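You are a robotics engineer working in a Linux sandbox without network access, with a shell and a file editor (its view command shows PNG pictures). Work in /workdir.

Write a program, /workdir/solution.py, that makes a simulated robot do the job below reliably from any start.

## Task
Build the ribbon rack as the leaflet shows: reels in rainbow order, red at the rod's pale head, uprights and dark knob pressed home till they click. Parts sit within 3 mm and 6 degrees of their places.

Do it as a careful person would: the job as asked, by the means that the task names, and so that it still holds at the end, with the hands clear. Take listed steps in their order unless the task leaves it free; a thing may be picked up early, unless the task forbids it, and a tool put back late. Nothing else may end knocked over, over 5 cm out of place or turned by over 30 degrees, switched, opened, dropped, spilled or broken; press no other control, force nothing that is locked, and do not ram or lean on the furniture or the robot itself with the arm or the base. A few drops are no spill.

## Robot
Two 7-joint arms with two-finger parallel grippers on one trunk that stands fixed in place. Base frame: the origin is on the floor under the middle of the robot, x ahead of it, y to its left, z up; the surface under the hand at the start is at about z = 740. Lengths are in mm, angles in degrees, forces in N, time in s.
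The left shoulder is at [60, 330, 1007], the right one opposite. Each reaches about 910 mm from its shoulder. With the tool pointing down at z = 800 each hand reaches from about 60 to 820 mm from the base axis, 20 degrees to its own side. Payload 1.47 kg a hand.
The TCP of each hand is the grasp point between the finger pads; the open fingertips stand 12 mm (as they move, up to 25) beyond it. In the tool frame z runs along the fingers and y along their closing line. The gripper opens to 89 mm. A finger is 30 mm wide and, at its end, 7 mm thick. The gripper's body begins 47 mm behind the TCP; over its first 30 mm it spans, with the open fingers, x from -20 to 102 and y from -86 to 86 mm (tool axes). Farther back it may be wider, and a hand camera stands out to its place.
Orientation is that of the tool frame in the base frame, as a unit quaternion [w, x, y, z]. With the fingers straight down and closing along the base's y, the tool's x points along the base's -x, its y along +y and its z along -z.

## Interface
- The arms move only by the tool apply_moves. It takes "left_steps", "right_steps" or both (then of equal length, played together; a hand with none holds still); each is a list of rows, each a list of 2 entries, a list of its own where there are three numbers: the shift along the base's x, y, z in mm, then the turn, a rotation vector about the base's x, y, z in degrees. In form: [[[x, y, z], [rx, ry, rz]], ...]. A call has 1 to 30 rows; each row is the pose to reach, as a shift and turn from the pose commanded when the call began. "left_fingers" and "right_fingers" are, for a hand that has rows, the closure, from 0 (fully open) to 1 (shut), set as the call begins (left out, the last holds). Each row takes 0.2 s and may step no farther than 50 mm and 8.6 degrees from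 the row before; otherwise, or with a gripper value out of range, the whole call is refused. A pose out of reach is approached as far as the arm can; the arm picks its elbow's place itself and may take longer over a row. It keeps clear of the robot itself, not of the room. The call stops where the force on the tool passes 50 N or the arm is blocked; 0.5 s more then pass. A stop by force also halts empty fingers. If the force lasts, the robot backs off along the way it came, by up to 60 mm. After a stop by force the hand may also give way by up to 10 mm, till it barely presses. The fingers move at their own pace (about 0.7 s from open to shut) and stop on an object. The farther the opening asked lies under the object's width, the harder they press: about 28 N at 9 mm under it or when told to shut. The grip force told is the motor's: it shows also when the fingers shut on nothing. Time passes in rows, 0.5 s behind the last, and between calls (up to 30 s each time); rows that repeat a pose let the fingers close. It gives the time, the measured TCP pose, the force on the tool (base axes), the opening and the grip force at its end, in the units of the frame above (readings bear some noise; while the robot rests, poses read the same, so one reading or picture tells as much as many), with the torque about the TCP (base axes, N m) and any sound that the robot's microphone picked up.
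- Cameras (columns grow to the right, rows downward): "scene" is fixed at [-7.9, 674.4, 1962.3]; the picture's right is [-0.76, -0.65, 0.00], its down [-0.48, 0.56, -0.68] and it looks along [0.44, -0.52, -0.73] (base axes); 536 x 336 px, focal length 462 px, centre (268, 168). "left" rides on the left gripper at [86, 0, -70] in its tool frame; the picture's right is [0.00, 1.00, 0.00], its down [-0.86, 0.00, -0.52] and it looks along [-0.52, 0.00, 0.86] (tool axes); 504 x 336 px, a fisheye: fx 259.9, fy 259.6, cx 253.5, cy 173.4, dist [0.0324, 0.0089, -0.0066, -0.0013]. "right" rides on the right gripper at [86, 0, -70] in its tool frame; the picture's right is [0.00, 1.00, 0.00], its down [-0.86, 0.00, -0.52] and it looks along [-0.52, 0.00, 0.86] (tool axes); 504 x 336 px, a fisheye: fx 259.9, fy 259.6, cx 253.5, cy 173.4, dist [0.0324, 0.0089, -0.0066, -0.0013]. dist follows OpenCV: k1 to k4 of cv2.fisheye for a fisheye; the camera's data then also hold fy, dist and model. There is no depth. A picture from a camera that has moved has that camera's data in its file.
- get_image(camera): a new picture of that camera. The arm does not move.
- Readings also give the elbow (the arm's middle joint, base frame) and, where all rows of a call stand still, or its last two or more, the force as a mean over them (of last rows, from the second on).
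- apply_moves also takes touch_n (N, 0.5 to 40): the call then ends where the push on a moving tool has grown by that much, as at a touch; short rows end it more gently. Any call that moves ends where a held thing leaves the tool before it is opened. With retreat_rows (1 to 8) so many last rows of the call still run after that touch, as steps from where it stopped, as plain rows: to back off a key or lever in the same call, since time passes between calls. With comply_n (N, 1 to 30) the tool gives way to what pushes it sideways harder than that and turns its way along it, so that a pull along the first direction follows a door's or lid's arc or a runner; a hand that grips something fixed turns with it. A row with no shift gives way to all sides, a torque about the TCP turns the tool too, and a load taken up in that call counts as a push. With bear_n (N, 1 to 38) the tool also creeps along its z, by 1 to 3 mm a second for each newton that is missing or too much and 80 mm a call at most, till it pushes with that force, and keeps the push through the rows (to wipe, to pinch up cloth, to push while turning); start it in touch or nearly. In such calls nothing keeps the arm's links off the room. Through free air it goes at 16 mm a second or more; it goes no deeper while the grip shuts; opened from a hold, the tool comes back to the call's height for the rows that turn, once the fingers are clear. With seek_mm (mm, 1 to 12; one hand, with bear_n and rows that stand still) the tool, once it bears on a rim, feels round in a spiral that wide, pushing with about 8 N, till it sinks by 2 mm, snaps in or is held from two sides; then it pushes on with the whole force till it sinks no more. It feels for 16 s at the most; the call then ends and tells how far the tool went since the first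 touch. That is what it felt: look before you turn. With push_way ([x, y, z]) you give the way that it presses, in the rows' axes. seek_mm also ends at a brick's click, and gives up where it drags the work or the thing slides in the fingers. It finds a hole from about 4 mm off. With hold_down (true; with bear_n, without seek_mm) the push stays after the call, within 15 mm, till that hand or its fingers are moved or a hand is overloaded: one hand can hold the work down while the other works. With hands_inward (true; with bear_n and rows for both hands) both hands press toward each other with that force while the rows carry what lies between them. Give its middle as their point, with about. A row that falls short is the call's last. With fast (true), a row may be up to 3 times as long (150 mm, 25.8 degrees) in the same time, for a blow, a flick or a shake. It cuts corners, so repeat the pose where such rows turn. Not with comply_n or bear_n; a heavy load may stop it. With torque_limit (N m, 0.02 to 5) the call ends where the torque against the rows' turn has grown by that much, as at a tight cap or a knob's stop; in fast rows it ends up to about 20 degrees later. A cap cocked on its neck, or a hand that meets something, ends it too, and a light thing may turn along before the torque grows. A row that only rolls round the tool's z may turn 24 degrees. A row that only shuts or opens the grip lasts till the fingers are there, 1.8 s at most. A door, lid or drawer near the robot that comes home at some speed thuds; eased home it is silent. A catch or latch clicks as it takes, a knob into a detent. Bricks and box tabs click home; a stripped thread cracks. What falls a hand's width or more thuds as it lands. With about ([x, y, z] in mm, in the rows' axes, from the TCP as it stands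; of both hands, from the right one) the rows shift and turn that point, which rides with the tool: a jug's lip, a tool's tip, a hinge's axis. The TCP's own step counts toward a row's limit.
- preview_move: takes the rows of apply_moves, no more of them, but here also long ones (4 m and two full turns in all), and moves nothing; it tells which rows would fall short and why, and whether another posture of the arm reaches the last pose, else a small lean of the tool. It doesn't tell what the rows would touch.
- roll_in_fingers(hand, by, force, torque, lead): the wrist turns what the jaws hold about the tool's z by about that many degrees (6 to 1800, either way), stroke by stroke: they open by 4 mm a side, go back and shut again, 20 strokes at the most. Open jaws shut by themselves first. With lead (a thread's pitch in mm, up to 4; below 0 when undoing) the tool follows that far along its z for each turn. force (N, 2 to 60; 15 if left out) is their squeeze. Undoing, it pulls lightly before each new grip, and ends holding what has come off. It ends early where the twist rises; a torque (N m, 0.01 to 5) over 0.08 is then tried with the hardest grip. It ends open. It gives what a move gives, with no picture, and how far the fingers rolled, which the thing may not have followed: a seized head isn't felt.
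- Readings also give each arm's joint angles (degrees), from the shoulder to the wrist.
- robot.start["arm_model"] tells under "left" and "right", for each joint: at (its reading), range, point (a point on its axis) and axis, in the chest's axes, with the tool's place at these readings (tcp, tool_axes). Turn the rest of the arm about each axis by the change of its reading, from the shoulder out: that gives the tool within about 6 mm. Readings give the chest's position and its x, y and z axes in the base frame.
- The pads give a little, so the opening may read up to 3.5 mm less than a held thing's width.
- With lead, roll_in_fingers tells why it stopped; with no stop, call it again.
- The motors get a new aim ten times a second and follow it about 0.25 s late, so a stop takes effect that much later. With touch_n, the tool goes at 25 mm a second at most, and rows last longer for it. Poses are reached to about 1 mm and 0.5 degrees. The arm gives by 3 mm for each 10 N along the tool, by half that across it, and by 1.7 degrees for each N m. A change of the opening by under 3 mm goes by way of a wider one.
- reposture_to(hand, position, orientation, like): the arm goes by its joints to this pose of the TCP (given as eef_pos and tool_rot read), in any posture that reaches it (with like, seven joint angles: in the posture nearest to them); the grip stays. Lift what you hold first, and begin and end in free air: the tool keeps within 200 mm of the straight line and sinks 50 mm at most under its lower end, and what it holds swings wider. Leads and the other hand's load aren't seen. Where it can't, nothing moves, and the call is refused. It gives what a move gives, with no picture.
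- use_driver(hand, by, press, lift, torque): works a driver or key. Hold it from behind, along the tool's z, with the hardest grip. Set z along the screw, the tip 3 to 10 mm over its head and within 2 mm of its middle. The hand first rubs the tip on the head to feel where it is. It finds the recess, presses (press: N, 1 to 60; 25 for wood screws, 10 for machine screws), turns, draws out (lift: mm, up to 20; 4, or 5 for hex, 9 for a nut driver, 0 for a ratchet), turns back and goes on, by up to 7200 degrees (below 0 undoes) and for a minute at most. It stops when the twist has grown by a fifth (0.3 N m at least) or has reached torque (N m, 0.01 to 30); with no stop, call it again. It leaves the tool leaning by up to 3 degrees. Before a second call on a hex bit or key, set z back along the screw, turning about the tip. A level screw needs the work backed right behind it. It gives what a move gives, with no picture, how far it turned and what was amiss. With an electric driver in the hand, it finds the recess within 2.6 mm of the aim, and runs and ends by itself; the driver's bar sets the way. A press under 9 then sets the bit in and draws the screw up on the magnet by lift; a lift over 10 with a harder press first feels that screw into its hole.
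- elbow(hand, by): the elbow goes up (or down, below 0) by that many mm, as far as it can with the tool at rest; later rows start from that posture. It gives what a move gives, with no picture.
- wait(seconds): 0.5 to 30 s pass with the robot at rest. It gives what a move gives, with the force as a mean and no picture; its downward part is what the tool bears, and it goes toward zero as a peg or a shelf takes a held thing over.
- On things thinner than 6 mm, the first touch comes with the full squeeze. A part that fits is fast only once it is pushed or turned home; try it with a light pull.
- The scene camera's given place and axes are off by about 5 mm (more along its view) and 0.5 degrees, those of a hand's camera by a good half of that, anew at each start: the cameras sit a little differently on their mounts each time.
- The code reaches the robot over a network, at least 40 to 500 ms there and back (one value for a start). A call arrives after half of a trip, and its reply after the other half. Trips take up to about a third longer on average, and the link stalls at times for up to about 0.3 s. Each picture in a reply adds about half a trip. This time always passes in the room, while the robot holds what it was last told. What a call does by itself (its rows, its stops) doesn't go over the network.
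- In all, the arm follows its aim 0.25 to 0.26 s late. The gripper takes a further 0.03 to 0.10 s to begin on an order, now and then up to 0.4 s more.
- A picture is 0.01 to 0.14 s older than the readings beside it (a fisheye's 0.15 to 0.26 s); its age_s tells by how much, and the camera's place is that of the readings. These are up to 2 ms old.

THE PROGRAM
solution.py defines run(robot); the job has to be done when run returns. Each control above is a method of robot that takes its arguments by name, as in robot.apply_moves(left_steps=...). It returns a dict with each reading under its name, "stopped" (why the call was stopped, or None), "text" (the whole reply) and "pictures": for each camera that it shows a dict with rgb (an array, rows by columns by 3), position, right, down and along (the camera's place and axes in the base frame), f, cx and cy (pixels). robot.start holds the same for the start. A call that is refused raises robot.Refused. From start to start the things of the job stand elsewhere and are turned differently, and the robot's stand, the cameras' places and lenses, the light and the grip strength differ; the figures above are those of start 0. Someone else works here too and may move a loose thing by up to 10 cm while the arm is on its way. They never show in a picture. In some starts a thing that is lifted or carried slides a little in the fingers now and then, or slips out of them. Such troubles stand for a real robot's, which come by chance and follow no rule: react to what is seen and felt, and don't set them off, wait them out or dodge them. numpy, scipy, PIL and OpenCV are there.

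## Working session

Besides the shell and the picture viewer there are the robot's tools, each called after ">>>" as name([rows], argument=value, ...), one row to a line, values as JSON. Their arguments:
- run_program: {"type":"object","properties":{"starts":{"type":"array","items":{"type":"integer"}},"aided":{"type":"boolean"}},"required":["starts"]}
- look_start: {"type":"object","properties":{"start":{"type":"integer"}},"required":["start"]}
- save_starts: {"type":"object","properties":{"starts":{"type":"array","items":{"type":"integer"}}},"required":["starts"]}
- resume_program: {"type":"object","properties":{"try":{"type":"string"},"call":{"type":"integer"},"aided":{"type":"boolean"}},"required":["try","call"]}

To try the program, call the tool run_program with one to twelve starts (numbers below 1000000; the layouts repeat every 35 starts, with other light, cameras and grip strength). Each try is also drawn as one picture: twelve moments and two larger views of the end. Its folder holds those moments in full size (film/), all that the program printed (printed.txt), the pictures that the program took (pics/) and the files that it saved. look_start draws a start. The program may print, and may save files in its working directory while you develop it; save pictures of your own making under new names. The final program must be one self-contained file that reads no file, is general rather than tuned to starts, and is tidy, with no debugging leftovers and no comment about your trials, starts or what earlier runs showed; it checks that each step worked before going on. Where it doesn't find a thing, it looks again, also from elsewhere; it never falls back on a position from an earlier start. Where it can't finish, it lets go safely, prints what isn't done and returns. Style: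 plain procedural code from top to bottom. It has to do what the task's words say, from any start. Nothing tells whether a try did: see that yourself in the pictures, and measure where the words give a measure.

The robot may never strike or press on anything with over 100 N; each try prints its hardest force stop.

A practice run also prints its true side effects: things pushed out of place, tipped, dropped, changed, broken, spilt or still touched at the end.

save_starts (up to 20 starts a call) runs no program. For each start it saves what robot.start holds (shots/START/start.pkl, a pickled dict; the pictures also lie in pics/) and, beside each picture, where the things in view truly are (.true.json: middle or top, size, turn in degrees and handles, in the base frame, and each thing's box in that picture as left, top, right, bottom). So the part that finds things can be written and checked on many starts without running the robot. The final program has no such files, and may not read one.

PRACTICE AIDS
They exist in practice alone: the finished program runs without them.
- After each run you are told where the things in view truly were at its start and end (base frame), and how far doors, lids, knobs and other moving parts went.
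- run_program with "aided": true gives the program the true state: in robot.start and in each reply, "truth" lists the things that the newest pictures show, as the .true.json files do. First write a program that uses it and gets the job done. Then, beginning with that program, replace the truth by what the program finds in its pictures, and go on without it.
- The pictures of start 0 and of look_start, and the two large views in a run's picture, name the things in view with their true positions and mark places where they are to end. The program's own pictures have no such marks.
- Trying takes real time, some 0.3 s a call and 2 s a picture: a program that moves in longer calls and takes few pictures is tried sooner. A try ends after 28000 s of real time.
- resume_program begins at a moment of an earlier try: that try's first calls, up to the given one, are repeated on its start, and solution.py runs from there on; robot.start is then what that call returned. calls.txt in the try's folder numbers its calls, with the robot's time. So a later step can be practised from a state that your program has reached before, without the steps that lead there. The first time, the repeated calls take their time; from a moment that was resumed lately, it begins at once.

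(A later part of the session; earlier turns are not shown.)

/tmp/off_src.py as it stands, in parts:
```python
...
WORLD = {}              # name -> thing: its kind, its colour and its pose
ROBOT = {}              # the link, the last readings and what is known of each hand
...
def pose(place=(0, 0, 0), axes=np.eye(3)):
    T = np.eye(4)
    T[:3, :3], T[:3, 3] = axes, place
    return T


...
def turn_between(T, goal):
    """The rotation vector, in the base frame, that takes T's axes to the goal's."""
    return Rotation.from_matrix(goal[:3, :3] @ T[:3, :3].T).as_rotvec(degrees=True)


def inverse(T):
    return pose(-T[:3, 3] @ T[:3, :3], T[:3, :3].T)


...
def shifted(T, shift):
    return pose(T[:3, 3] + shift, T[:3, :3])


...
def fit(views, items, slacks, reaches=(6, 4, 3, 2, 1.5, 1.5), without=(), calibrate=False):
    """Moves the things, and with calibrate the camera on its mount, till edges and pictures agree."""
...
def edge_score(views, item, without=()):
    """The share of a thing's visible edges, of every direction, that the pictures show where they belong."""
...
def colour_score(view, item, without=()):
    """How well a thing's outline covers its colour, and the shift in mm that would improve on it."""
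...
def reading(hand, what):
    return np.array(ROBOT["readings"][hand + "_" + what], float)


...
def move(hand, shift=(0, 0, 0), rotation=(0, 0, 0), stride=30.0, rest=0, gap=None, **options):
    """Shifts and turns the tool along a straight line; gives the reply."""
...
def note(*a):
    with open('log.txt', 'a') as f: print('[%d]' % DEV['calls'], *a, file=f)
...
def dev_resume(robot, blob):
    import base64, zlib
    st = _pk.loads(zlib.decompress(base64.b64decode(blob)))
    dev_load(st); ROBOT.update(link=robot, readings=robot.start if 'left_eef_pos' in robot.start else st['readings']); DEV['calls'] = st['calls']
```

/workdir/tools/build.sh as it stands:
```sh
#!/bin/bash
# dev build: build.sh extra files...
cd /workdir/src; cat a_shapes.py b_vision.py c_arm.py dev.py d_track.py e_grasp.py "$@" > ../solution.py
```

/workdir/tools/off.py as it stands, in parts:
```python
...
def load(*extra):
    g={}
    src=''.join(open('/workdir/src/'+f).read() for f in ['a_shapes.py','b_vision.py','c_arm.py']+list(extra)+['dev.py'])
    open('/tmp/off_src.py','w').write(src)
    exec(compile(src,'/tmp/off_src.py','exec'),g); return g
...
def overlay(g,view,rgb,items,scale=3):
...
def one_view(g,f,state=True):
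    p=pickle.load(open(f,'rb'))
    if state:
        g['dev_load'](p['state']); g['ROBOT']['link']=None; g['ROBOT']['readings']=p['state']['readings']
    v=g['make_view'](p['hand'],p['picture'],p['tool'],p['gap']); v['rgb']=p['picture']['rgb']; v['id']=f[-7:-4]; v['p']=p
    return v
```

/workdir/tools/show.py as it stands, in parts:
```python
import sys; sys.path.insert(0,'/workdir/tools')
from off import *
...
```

View /workdir/v/a.png

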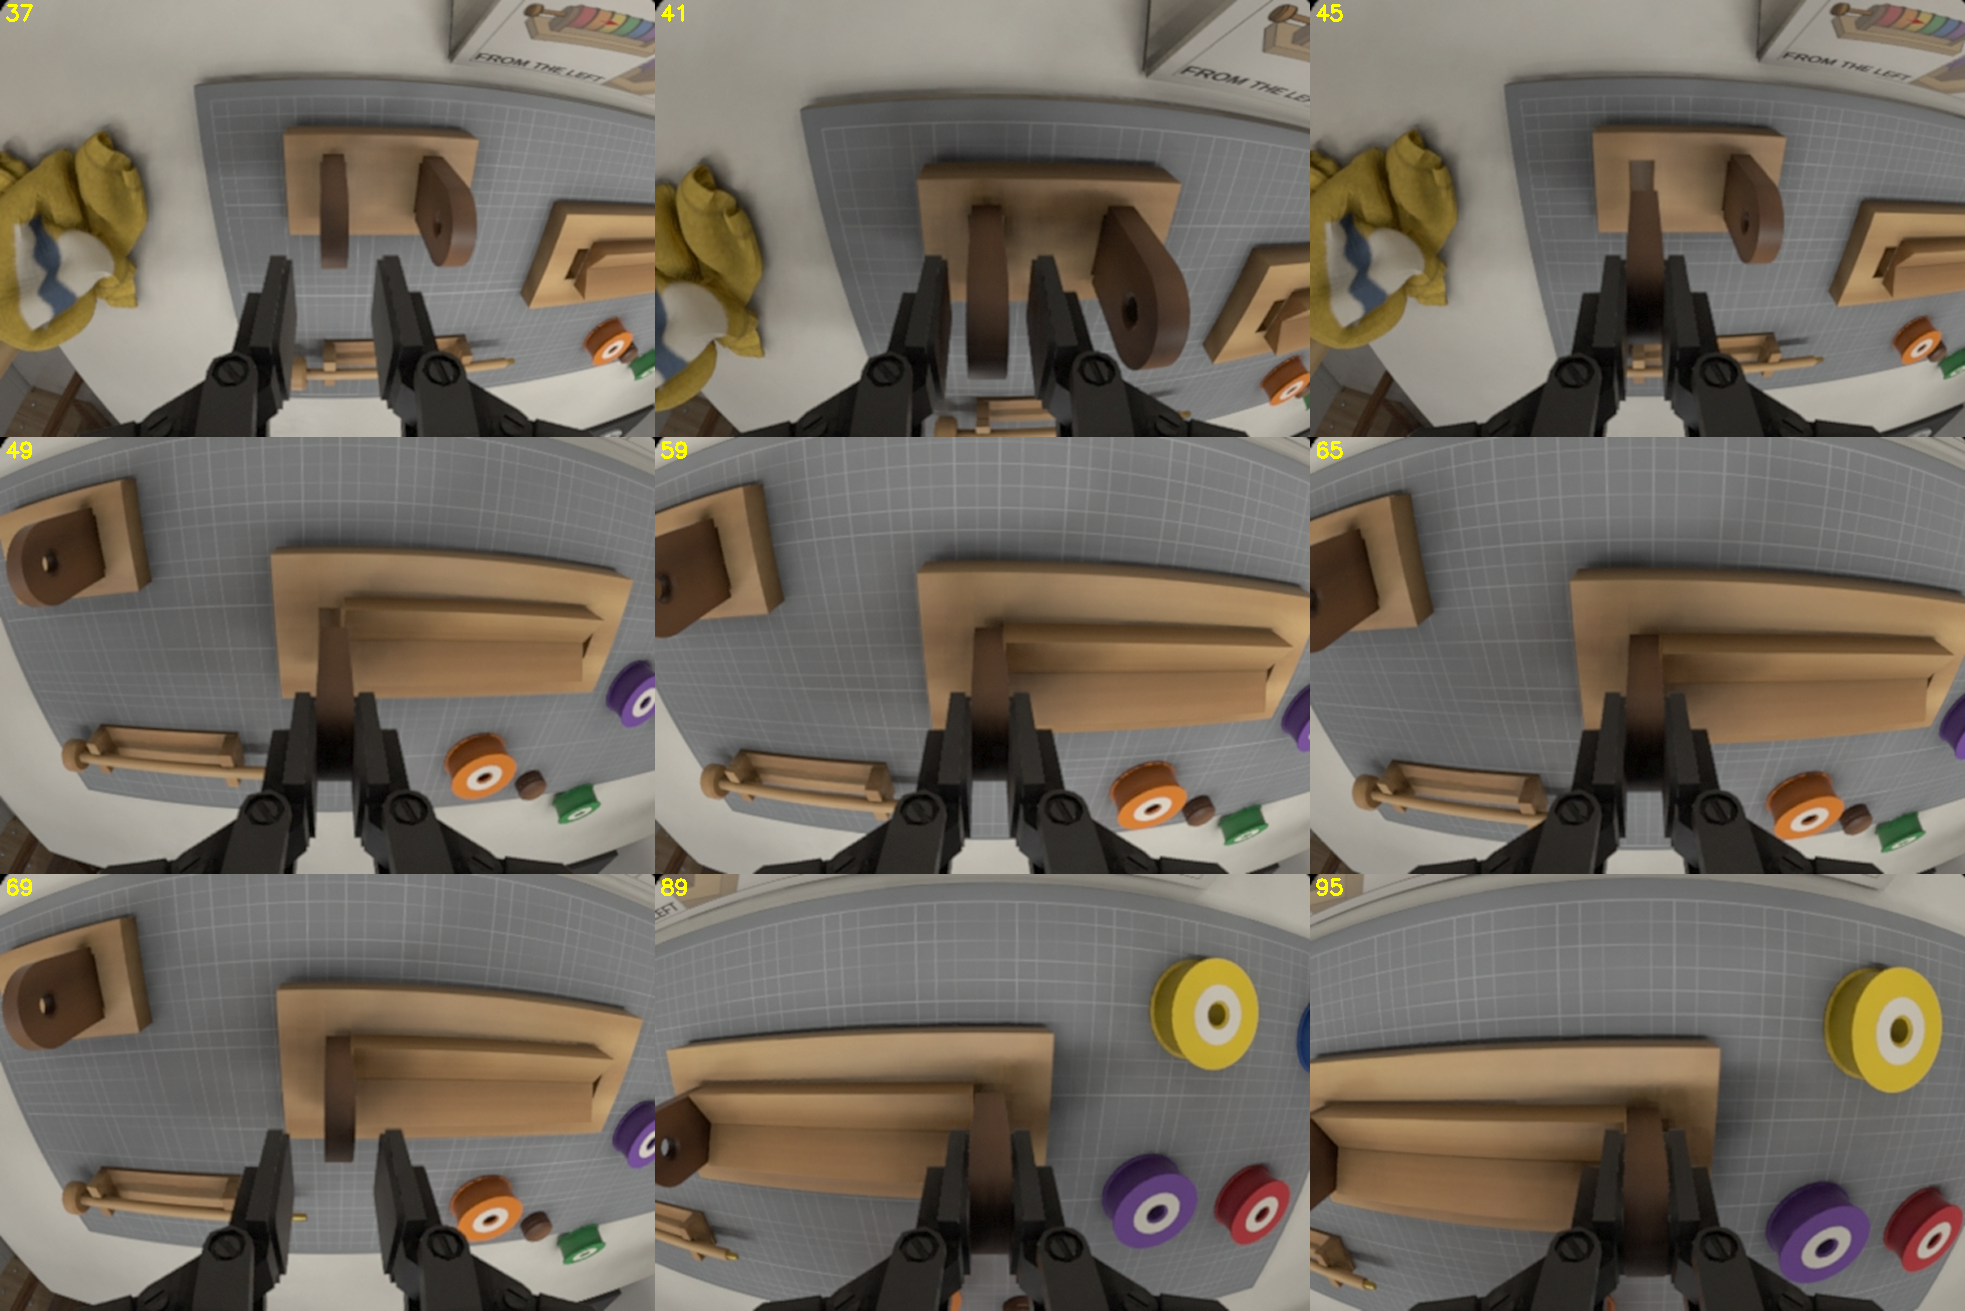

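```bash
cd /workdir && cat > /tmp/t4.py <<'EOF'
import sys; sys.path.insert(0,'/workdir/tools')
from off import *
g=load('d_track.py','e_grasp.py'); globals().update({k:v for k,v in g.items() if not k.startswith('__')})
g['note']=print
import cv2
ims=[]
for n in (45,49,59,65,82,86,89,95):
    v=one_view(g,'runs/008_start8/v%03d.pkl'%n)
    name=ROBOT['left']['load']; T0=WORLD[name]['T']; res=[]
    for dz in (0,-4,-8,-12,-16,5):
        it=dict(WORLD[name]); it['T']=shifted(T0,Z*dz)
        fit([v],[it],[(1,5,5,5,.5,.5)],(6,4,3,2,1.5,1.5),[name])
        D=inverse(T0)@it['T']; res.append((edge_score([v],it,[name]),colour_score(v,it,[name])[0],D[:3,3],turn_between(pose(),D),it['T']))
    res.sort(key=lambda r:-r[0]*r[1])
    print(n); [print('  %.2f %.2f'%r[:2],r[2],r[3]) for r in res[:3]]
    it['T']=res[0][4]
    WORLD[name]=it
    ims.append(overlay(g,v,v['rgb'],[it],5)[550:1450,1050:1500])
cv2.imwrite('v/a.png',np.vstack([np.hstack(ims[:4]),np.hstack(ims[4:])]))
EOF
python3 /tmp/t4.py
```

```text
45
  0.49 0.69 [ -0.56   1.04 -15.35] [ 0.97  0.15 -0.05]
  0.48 0.69 [ -0.56   0.77 -14.87] [ 1.04  0.16 -0.05]
  0.43 0.66 [-0.55  1.61 -8.55] [-3.6   0.04 -0.05]
49
  0.40 0.72 [ -0.52   0.09 -15.19] [ 0.68 -0.05 -0.05]
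  0.38 0.72 [ -0.53   0.35 -15.37] [ 0.39 -0.06 -0.05]
  0.32 0.60 [-0.51  1.11 -2.43] [-0.23  0.06 -0.04]
59
  0.55 0.72 [ -0.4   -0.4  -14.51] [ 1.05 -0.01 -0.03]
  0.55 0.72 [ -0.37   0.3  -15.12] [ 0.22  0.   -0.03]
  0.34 0.69 [ -0.45  -1.19 -10.36] [-1.21  0.01 -0.04]
65
  0.62 0.63 [ -0.6    0.88 -10.71] [ 0.65 -0.01 -0.05]
  0.60 0.63 [ -0.59   1.27 -11.02] [ 0.17 -0.01 -0.05]
  0.42 0.60 [-0.64  0.09 -7.12] [-1.26  0.05 -0.06]
82
  0.57 0.73 [-0.51  0.4   1.9 ] [-2.15 -0.   -0.04]
  0.54 0.73 [-0.48  0.11  2.18] [-1.51  0.04 -0.04]
  0.44 0.76 [-0.59  0.67 -4.41] [ 0.55  0.   -0.05]
86
  0.64 0.83 [-0.87 -0.19 -0.34] [-1.33  0.06 -0.08]
  0.61 0.83 [-0.83 -0.89  0.36] [-0.51  0.03 -0.07]
  0.61 0.83 [-0.88  0.17 -0.72] [-1.79  0.08 -0.08]
89
  0.50 0.83 [-0.55 -1.36  1.08] [ 0.28  0.06 -0.05]
  0.50 0.83 [-0.57 -1.06  0.76] [-0.07  0.06 -0.05]
  0.50 0.83 [-0.6  -0.62  0.31] [-0.59  0.06 -0.05]
95
  0.27 0.91 [-0.5   1.    5.12] [ 0.01 -0.13 -0.03]
  0.21 0.86 [-0.14  0.48 -4.02] [-0.12 -0.03 -0.01]
  0.19 0.88 [-0.26  0.92  0.1 ] [ 0.   -0.07 -0.02]
```

View /workdir/v/a.png

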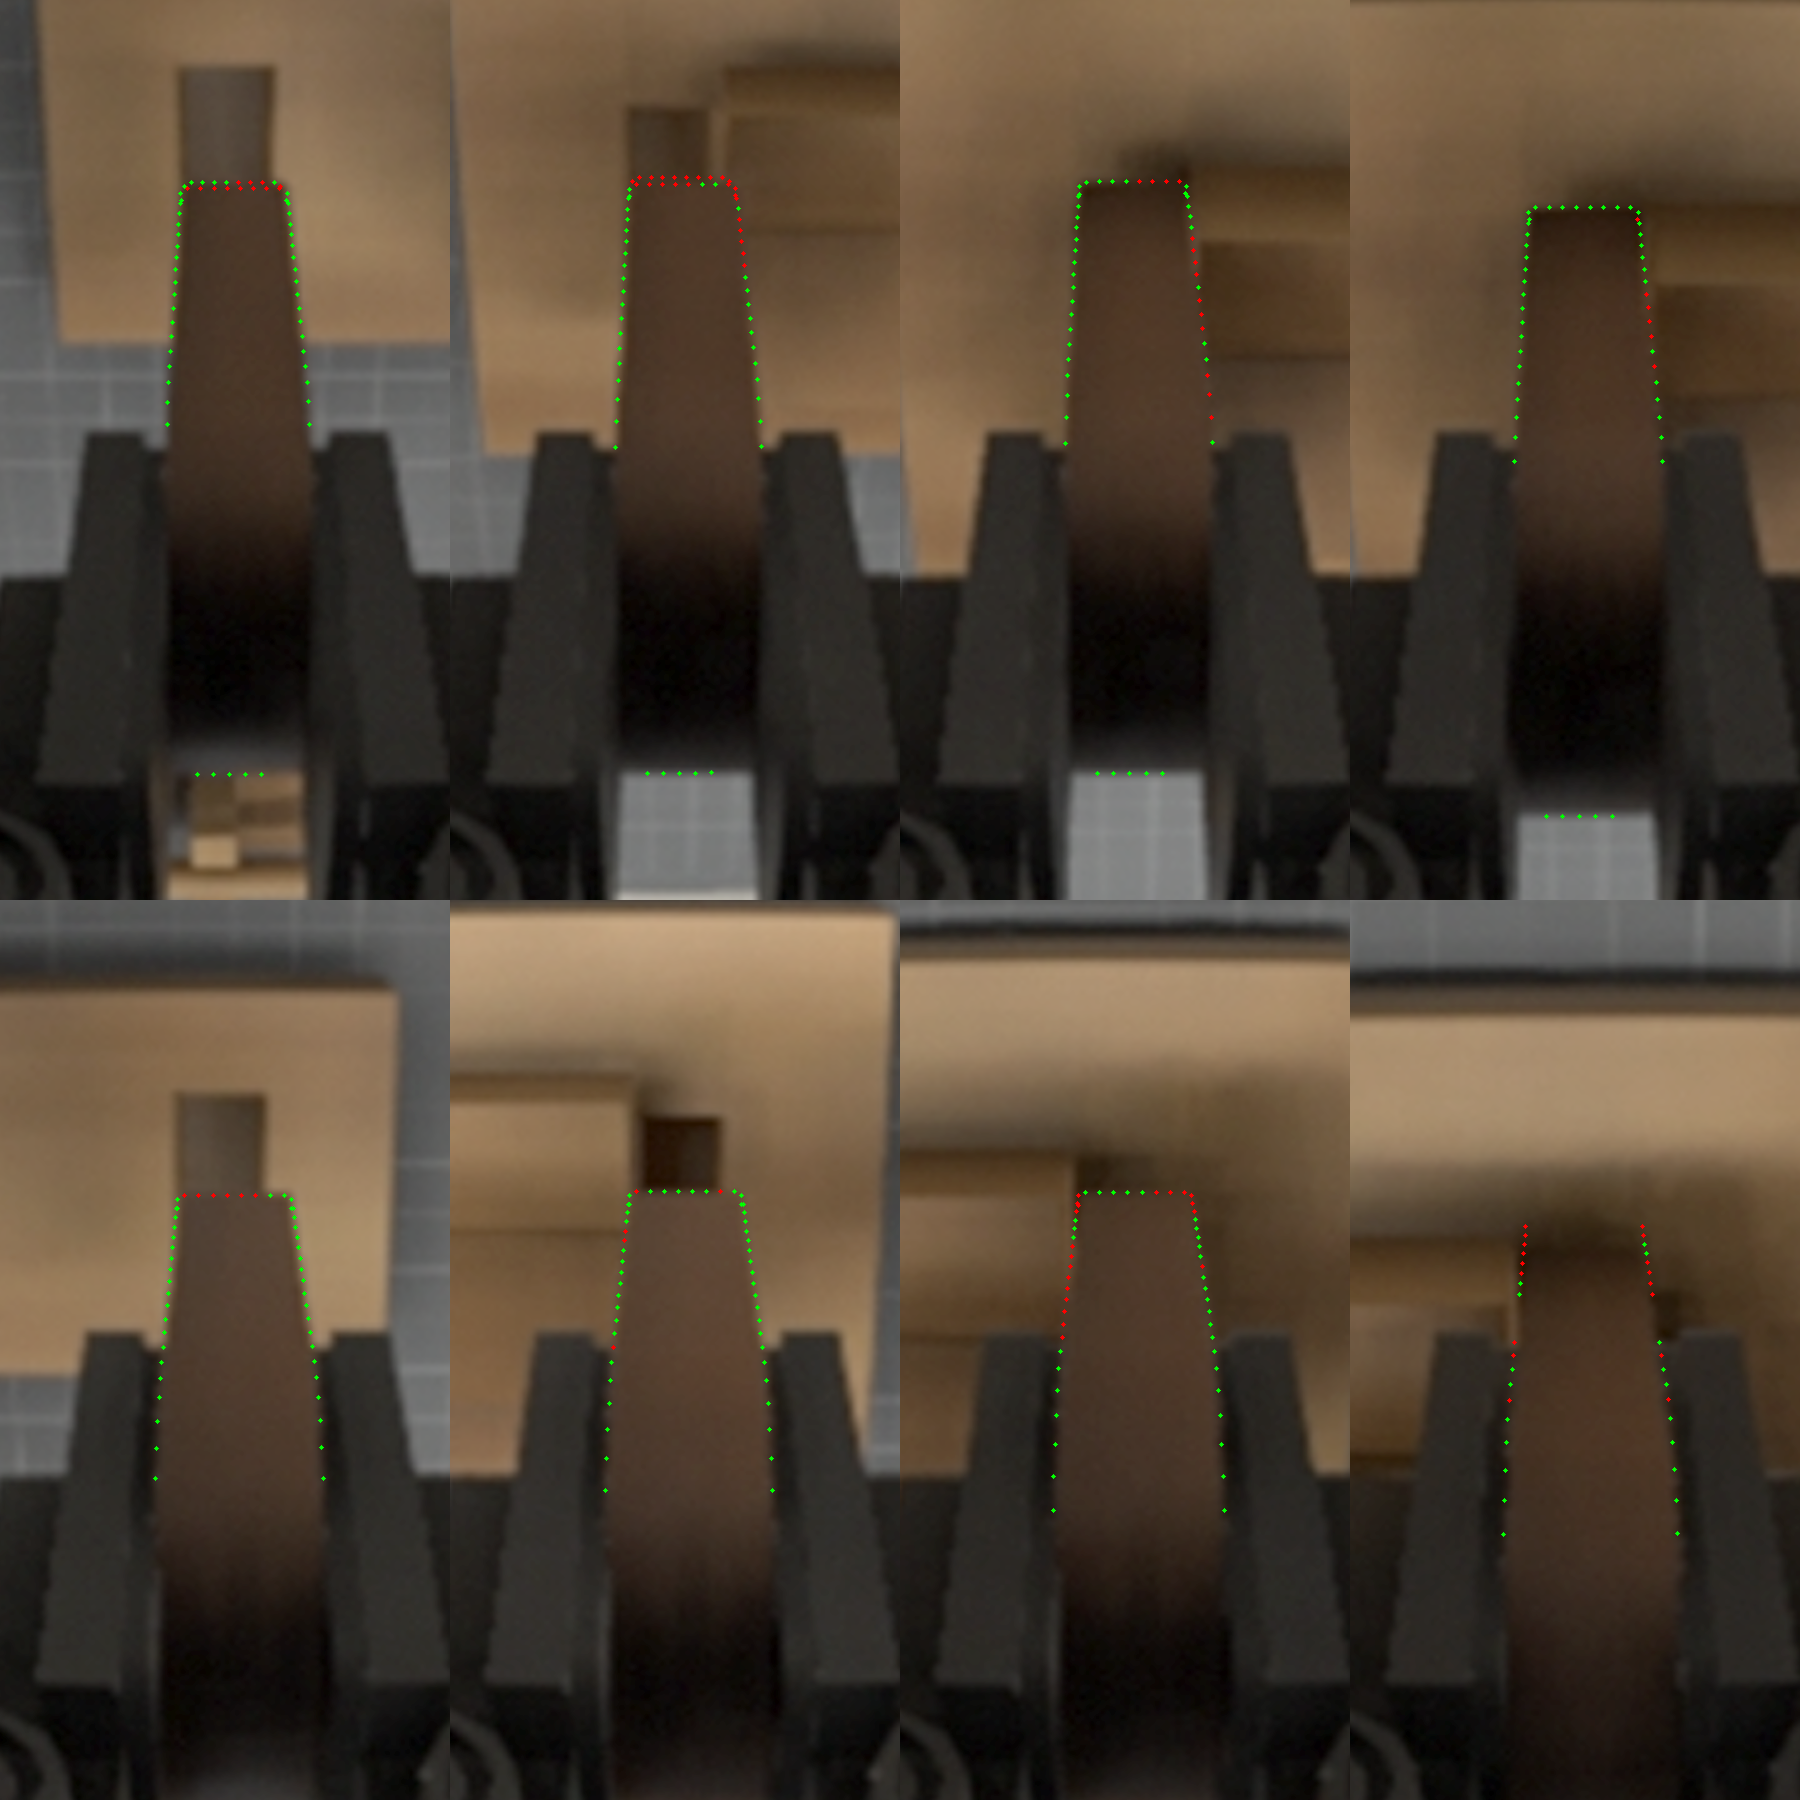

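```bash
cd /workdir && cat > tools/blob.py <<'EOF'
# blob.py run what  -> src/blob.py ; what = view number or state tag
import sys,pickle,glob,zlib,base64
d=glob.glob('/workdir/runs/%03d_*'%int(sys.argv[1]))
d=d[0] if len(sys.argv)<4 else [x for x in d if x.endswith('start'+sys.argv[3])][0]
w=sys.argv[2]
st=pickle.load(open(d+'/v%03d.pkl'%int(w),'rb'))['state'] if w.isdigit() else pickle.load(open(d+'/state_%s.pkl'%w,'rb'))
st.setdefault('calls',int(w) if w.isdigit() else 0)
st['readings']={k:v for k,v in st['readings'].items() if k not in('truth','text')}
open('/workdir/src/blob.py','w').write('\nBLOB = %r\n'%base64.b64encode(zlib.compress(pickle.dumps(st))))
print(d.split('/')[-1],'call',st['calls'])
EOF
cat > src/t_x.py <<'EOF'

def run(robot):
    dev_resume(robot, BLOB)
    h = 'left'
    goal = ROBOT[h]['aim'].copy()
    def err(): return reading(h, 'eef_pos') - ROBOT[h]['aim'][:3, 3]
    note('start', err())
    for size in (0.3, 0.6, 1, 1.5, 2, 3, 5, 10):
        out = []
        for d in ((1, 0, 0), (0, 1, 0), (0, 0, 1), (-1, 0, 0), (0, -1, 0), (0, 0, -1)):
            move(h, np.array(d) * size); out.append(err().round(1).tolist())
        note(size, out)
    for k in range(3):
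        move(h, Z * 20); move(h, -Z * 20)
        out = [(reading(h, 'eef_pos') - goal[:3, 3]).round(1).tolist()]
        for i in range(4):
            move(h, goal[:3, 3] - reading(h, 'eef_pos')); out.append((reading(h, 'eef_pos') - goal[:3, 3]).round(1).tolist())
        note('servo', out)
EOF
python3 tools/blob.py 8 49; tools/build.sh blob.py t_x.py
```

```text
008_start8 call 49
```

>>> resume_program(try="008_start8", call=49, aided=true)

```text
start 8: the program ran to its end; ended at 136 s after 66 calls; force stops 0; side effects: rr upright0 is still touched; picture: runs/009_start8/film.png
truly, at the start (base frame, mm): ribbon rack base middle [663.0, 50.0, 769.0], turned -90.0 degrees; ribbon rod middle [552.0, 261.0, 774.0], turned 0.0 degrees; red ribbon reel middle [592.0, -231.0, 761.0], turned -50.0 degrees; orange ribbon reel middle [538.0, 10.0, 761.0], turned -90.0 degrees; yellow ribbon reel middle [723.0, -150.0, 761.0], turned -90.0 degrees; green ribbon reel middle [444.0, -153.0, 758.0], turned -148.0 degrees; blue ribbon reel middle [718.0, -272.0, 761.0], turned 27.0 degrees; purple ribbon reel middle [607.0, -136.0, 761.0], turned 118.0 degrees; walnut upright middle [723.0, 328.0, 790.0], turned -90.0 degrees; walnut upright middle [723.0, 272.0, 790.0], turned -90.0 degrees; walnut end knob middle [496.0, -62.0, 758.0], turned -173.0 degrees; yellow baby t-shirt middle [676.0, 554.0, 772.0]
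truly, at the end (base frame, mm): ribbon rack base middle [663.0, 50.0, 769.0], turned -90.0 degrees; ribbon rod middle [552.0, 261.0, 774.0], turned 0.0 degrees; red ribbon reel middle [592.0, -231.0, 761.0], turned -50.0 degrees; orange ribbon reel middle [538.0, 10.0, 761.0], turned -90.0 degrees; yellow ribbon reel middle [723.0, -150.0, 761.0], turned -90.0 degrees; green ribbon reel middle [444.0, -153.0, 758.0], turned -148.0 degrees; blue ribbon reel middle [718.0, -272.0, 761.0], turned 27.0 degrees; purple ribbon reel middle [607.0, -136.0, 761.0], turned 118.0 degrees; walnut upright middle [663.0, 134.0, 821.0], turned -90.0 degrees; walnut upright middle [723.0, 272.0, 790.0], turned -90.0 degrees; walnut end knob middle [496.0, -62.0, 758.0], turned -173.0 degrees; grey project board middle [623.0, 50.0, 744.0], turned -90.0 degrees; upright holder middle [723.0, 300.0, 758.0], turned -90.0 degrees; rod cradle middle [553.0, 270.0, 762.0], turned -90.0 degrees; ribbon rack leaflet middle [891.0, 50.0, 873.0], turned -90.0 degrees; pink baby t-shirt middle [677.0, -447.0, 773.0]
```

```bash
cd /workdir; cat $(ls -d runs/* | tail -1)/log.txt
```

```text
[49] start [-0.12  1.31  0.37]
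[55] 0.3 [[-0.0, -0.5, 0.4], [0.1, -0.6, 0.3], [0.1, -0.6, -0.0], [-0.4, -0.3, -0.1], [0.7, 1.2, 1.0], [-0.1, 1.1, -0.4]]
[61] 0.6 [[0.5, 0.9, -0.2], [0.4, 0.4, -0.1], [-0.7, 0.5, 0.3], [-0.0, 0.5, 0.1], [-0.0, 1.1, 0.2], [-0.3, -0.2, 0.7]]
[67] 1 [[-1.2, 0.0, 0.7], [-0.0, -0.2, 0.4], [-0.0, -0.3, 0.6], [0.3, -0.1, 0.6], [0.2, 0.9, 0.4], [-0.4, -0.1, 0.3]]
[73] 1.5 [[0.3, -0.3, -1.1], [0.7, 0.2, -0.3], [0.7, 0.2, -0.6], [0.1, 0.6, -0.8], [-0.4, 0.0, -0.7], [-0.3, 0.2, -0.2]]
[79] 2 [[-0.3, -0.5, -0.9], [0.3, 0.1, -0.2], [0.2, 0.1, -0.5], [-0.0, -0.7, -0.5], [-0.5, -0.9, -0.4], [-0.5, -0.7, -0.7]]
[85] 3 [[-1.1, -0.9, -0.4], [-0.2, -0.3, -0.3], [-0.4, -0.1, -0.0], [-1.2, -0.3, 0.4], [-0.4, 0.2, 0.7], [-1.4, 0.8, 0.1]]
[91] 5 [[-0.6, 0.2, 0.7], [-1.0, 0.7, 0.3], [-1.3, 0.5, 1.0], [-0.7, 0.6, 1.1], [-0.0, 0.9, 1.4], [0.5, 1.1, 1.5]]
[97] 10 [[0.6, 1.3, 1.3], [-0.0, 0.1, 0.7], [0.2, -0.4, 0.9], [-0.4, -0.3, 0.2], [0.3, 0.8, 0.2], [-0.6, 1.2, 1.2]]
[103] servo [[-1.7, 2.4, 0.7], [0.3, -0.7, -0.9], [0.4, -0.8, 0.1], [0.4, -0.7, -0.0], [0.6, 0.4, -0.2]]
[109] servo [[0.4, 1.3, -1.2], [-0.6, -0.5, -1.4], [0.5, -0.8, 0.7], [0.9, 0.6, 0.3], [-0.5, -0.5, -0.8]]
[115] servo [[0.7, -1.0, 1.0], [-0.6, 0.4, -1.0], [-0.5, 0.2, 0.2], [-0.5, 0.2, 0.1], [0.6, -0.3, 0.9]]
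```

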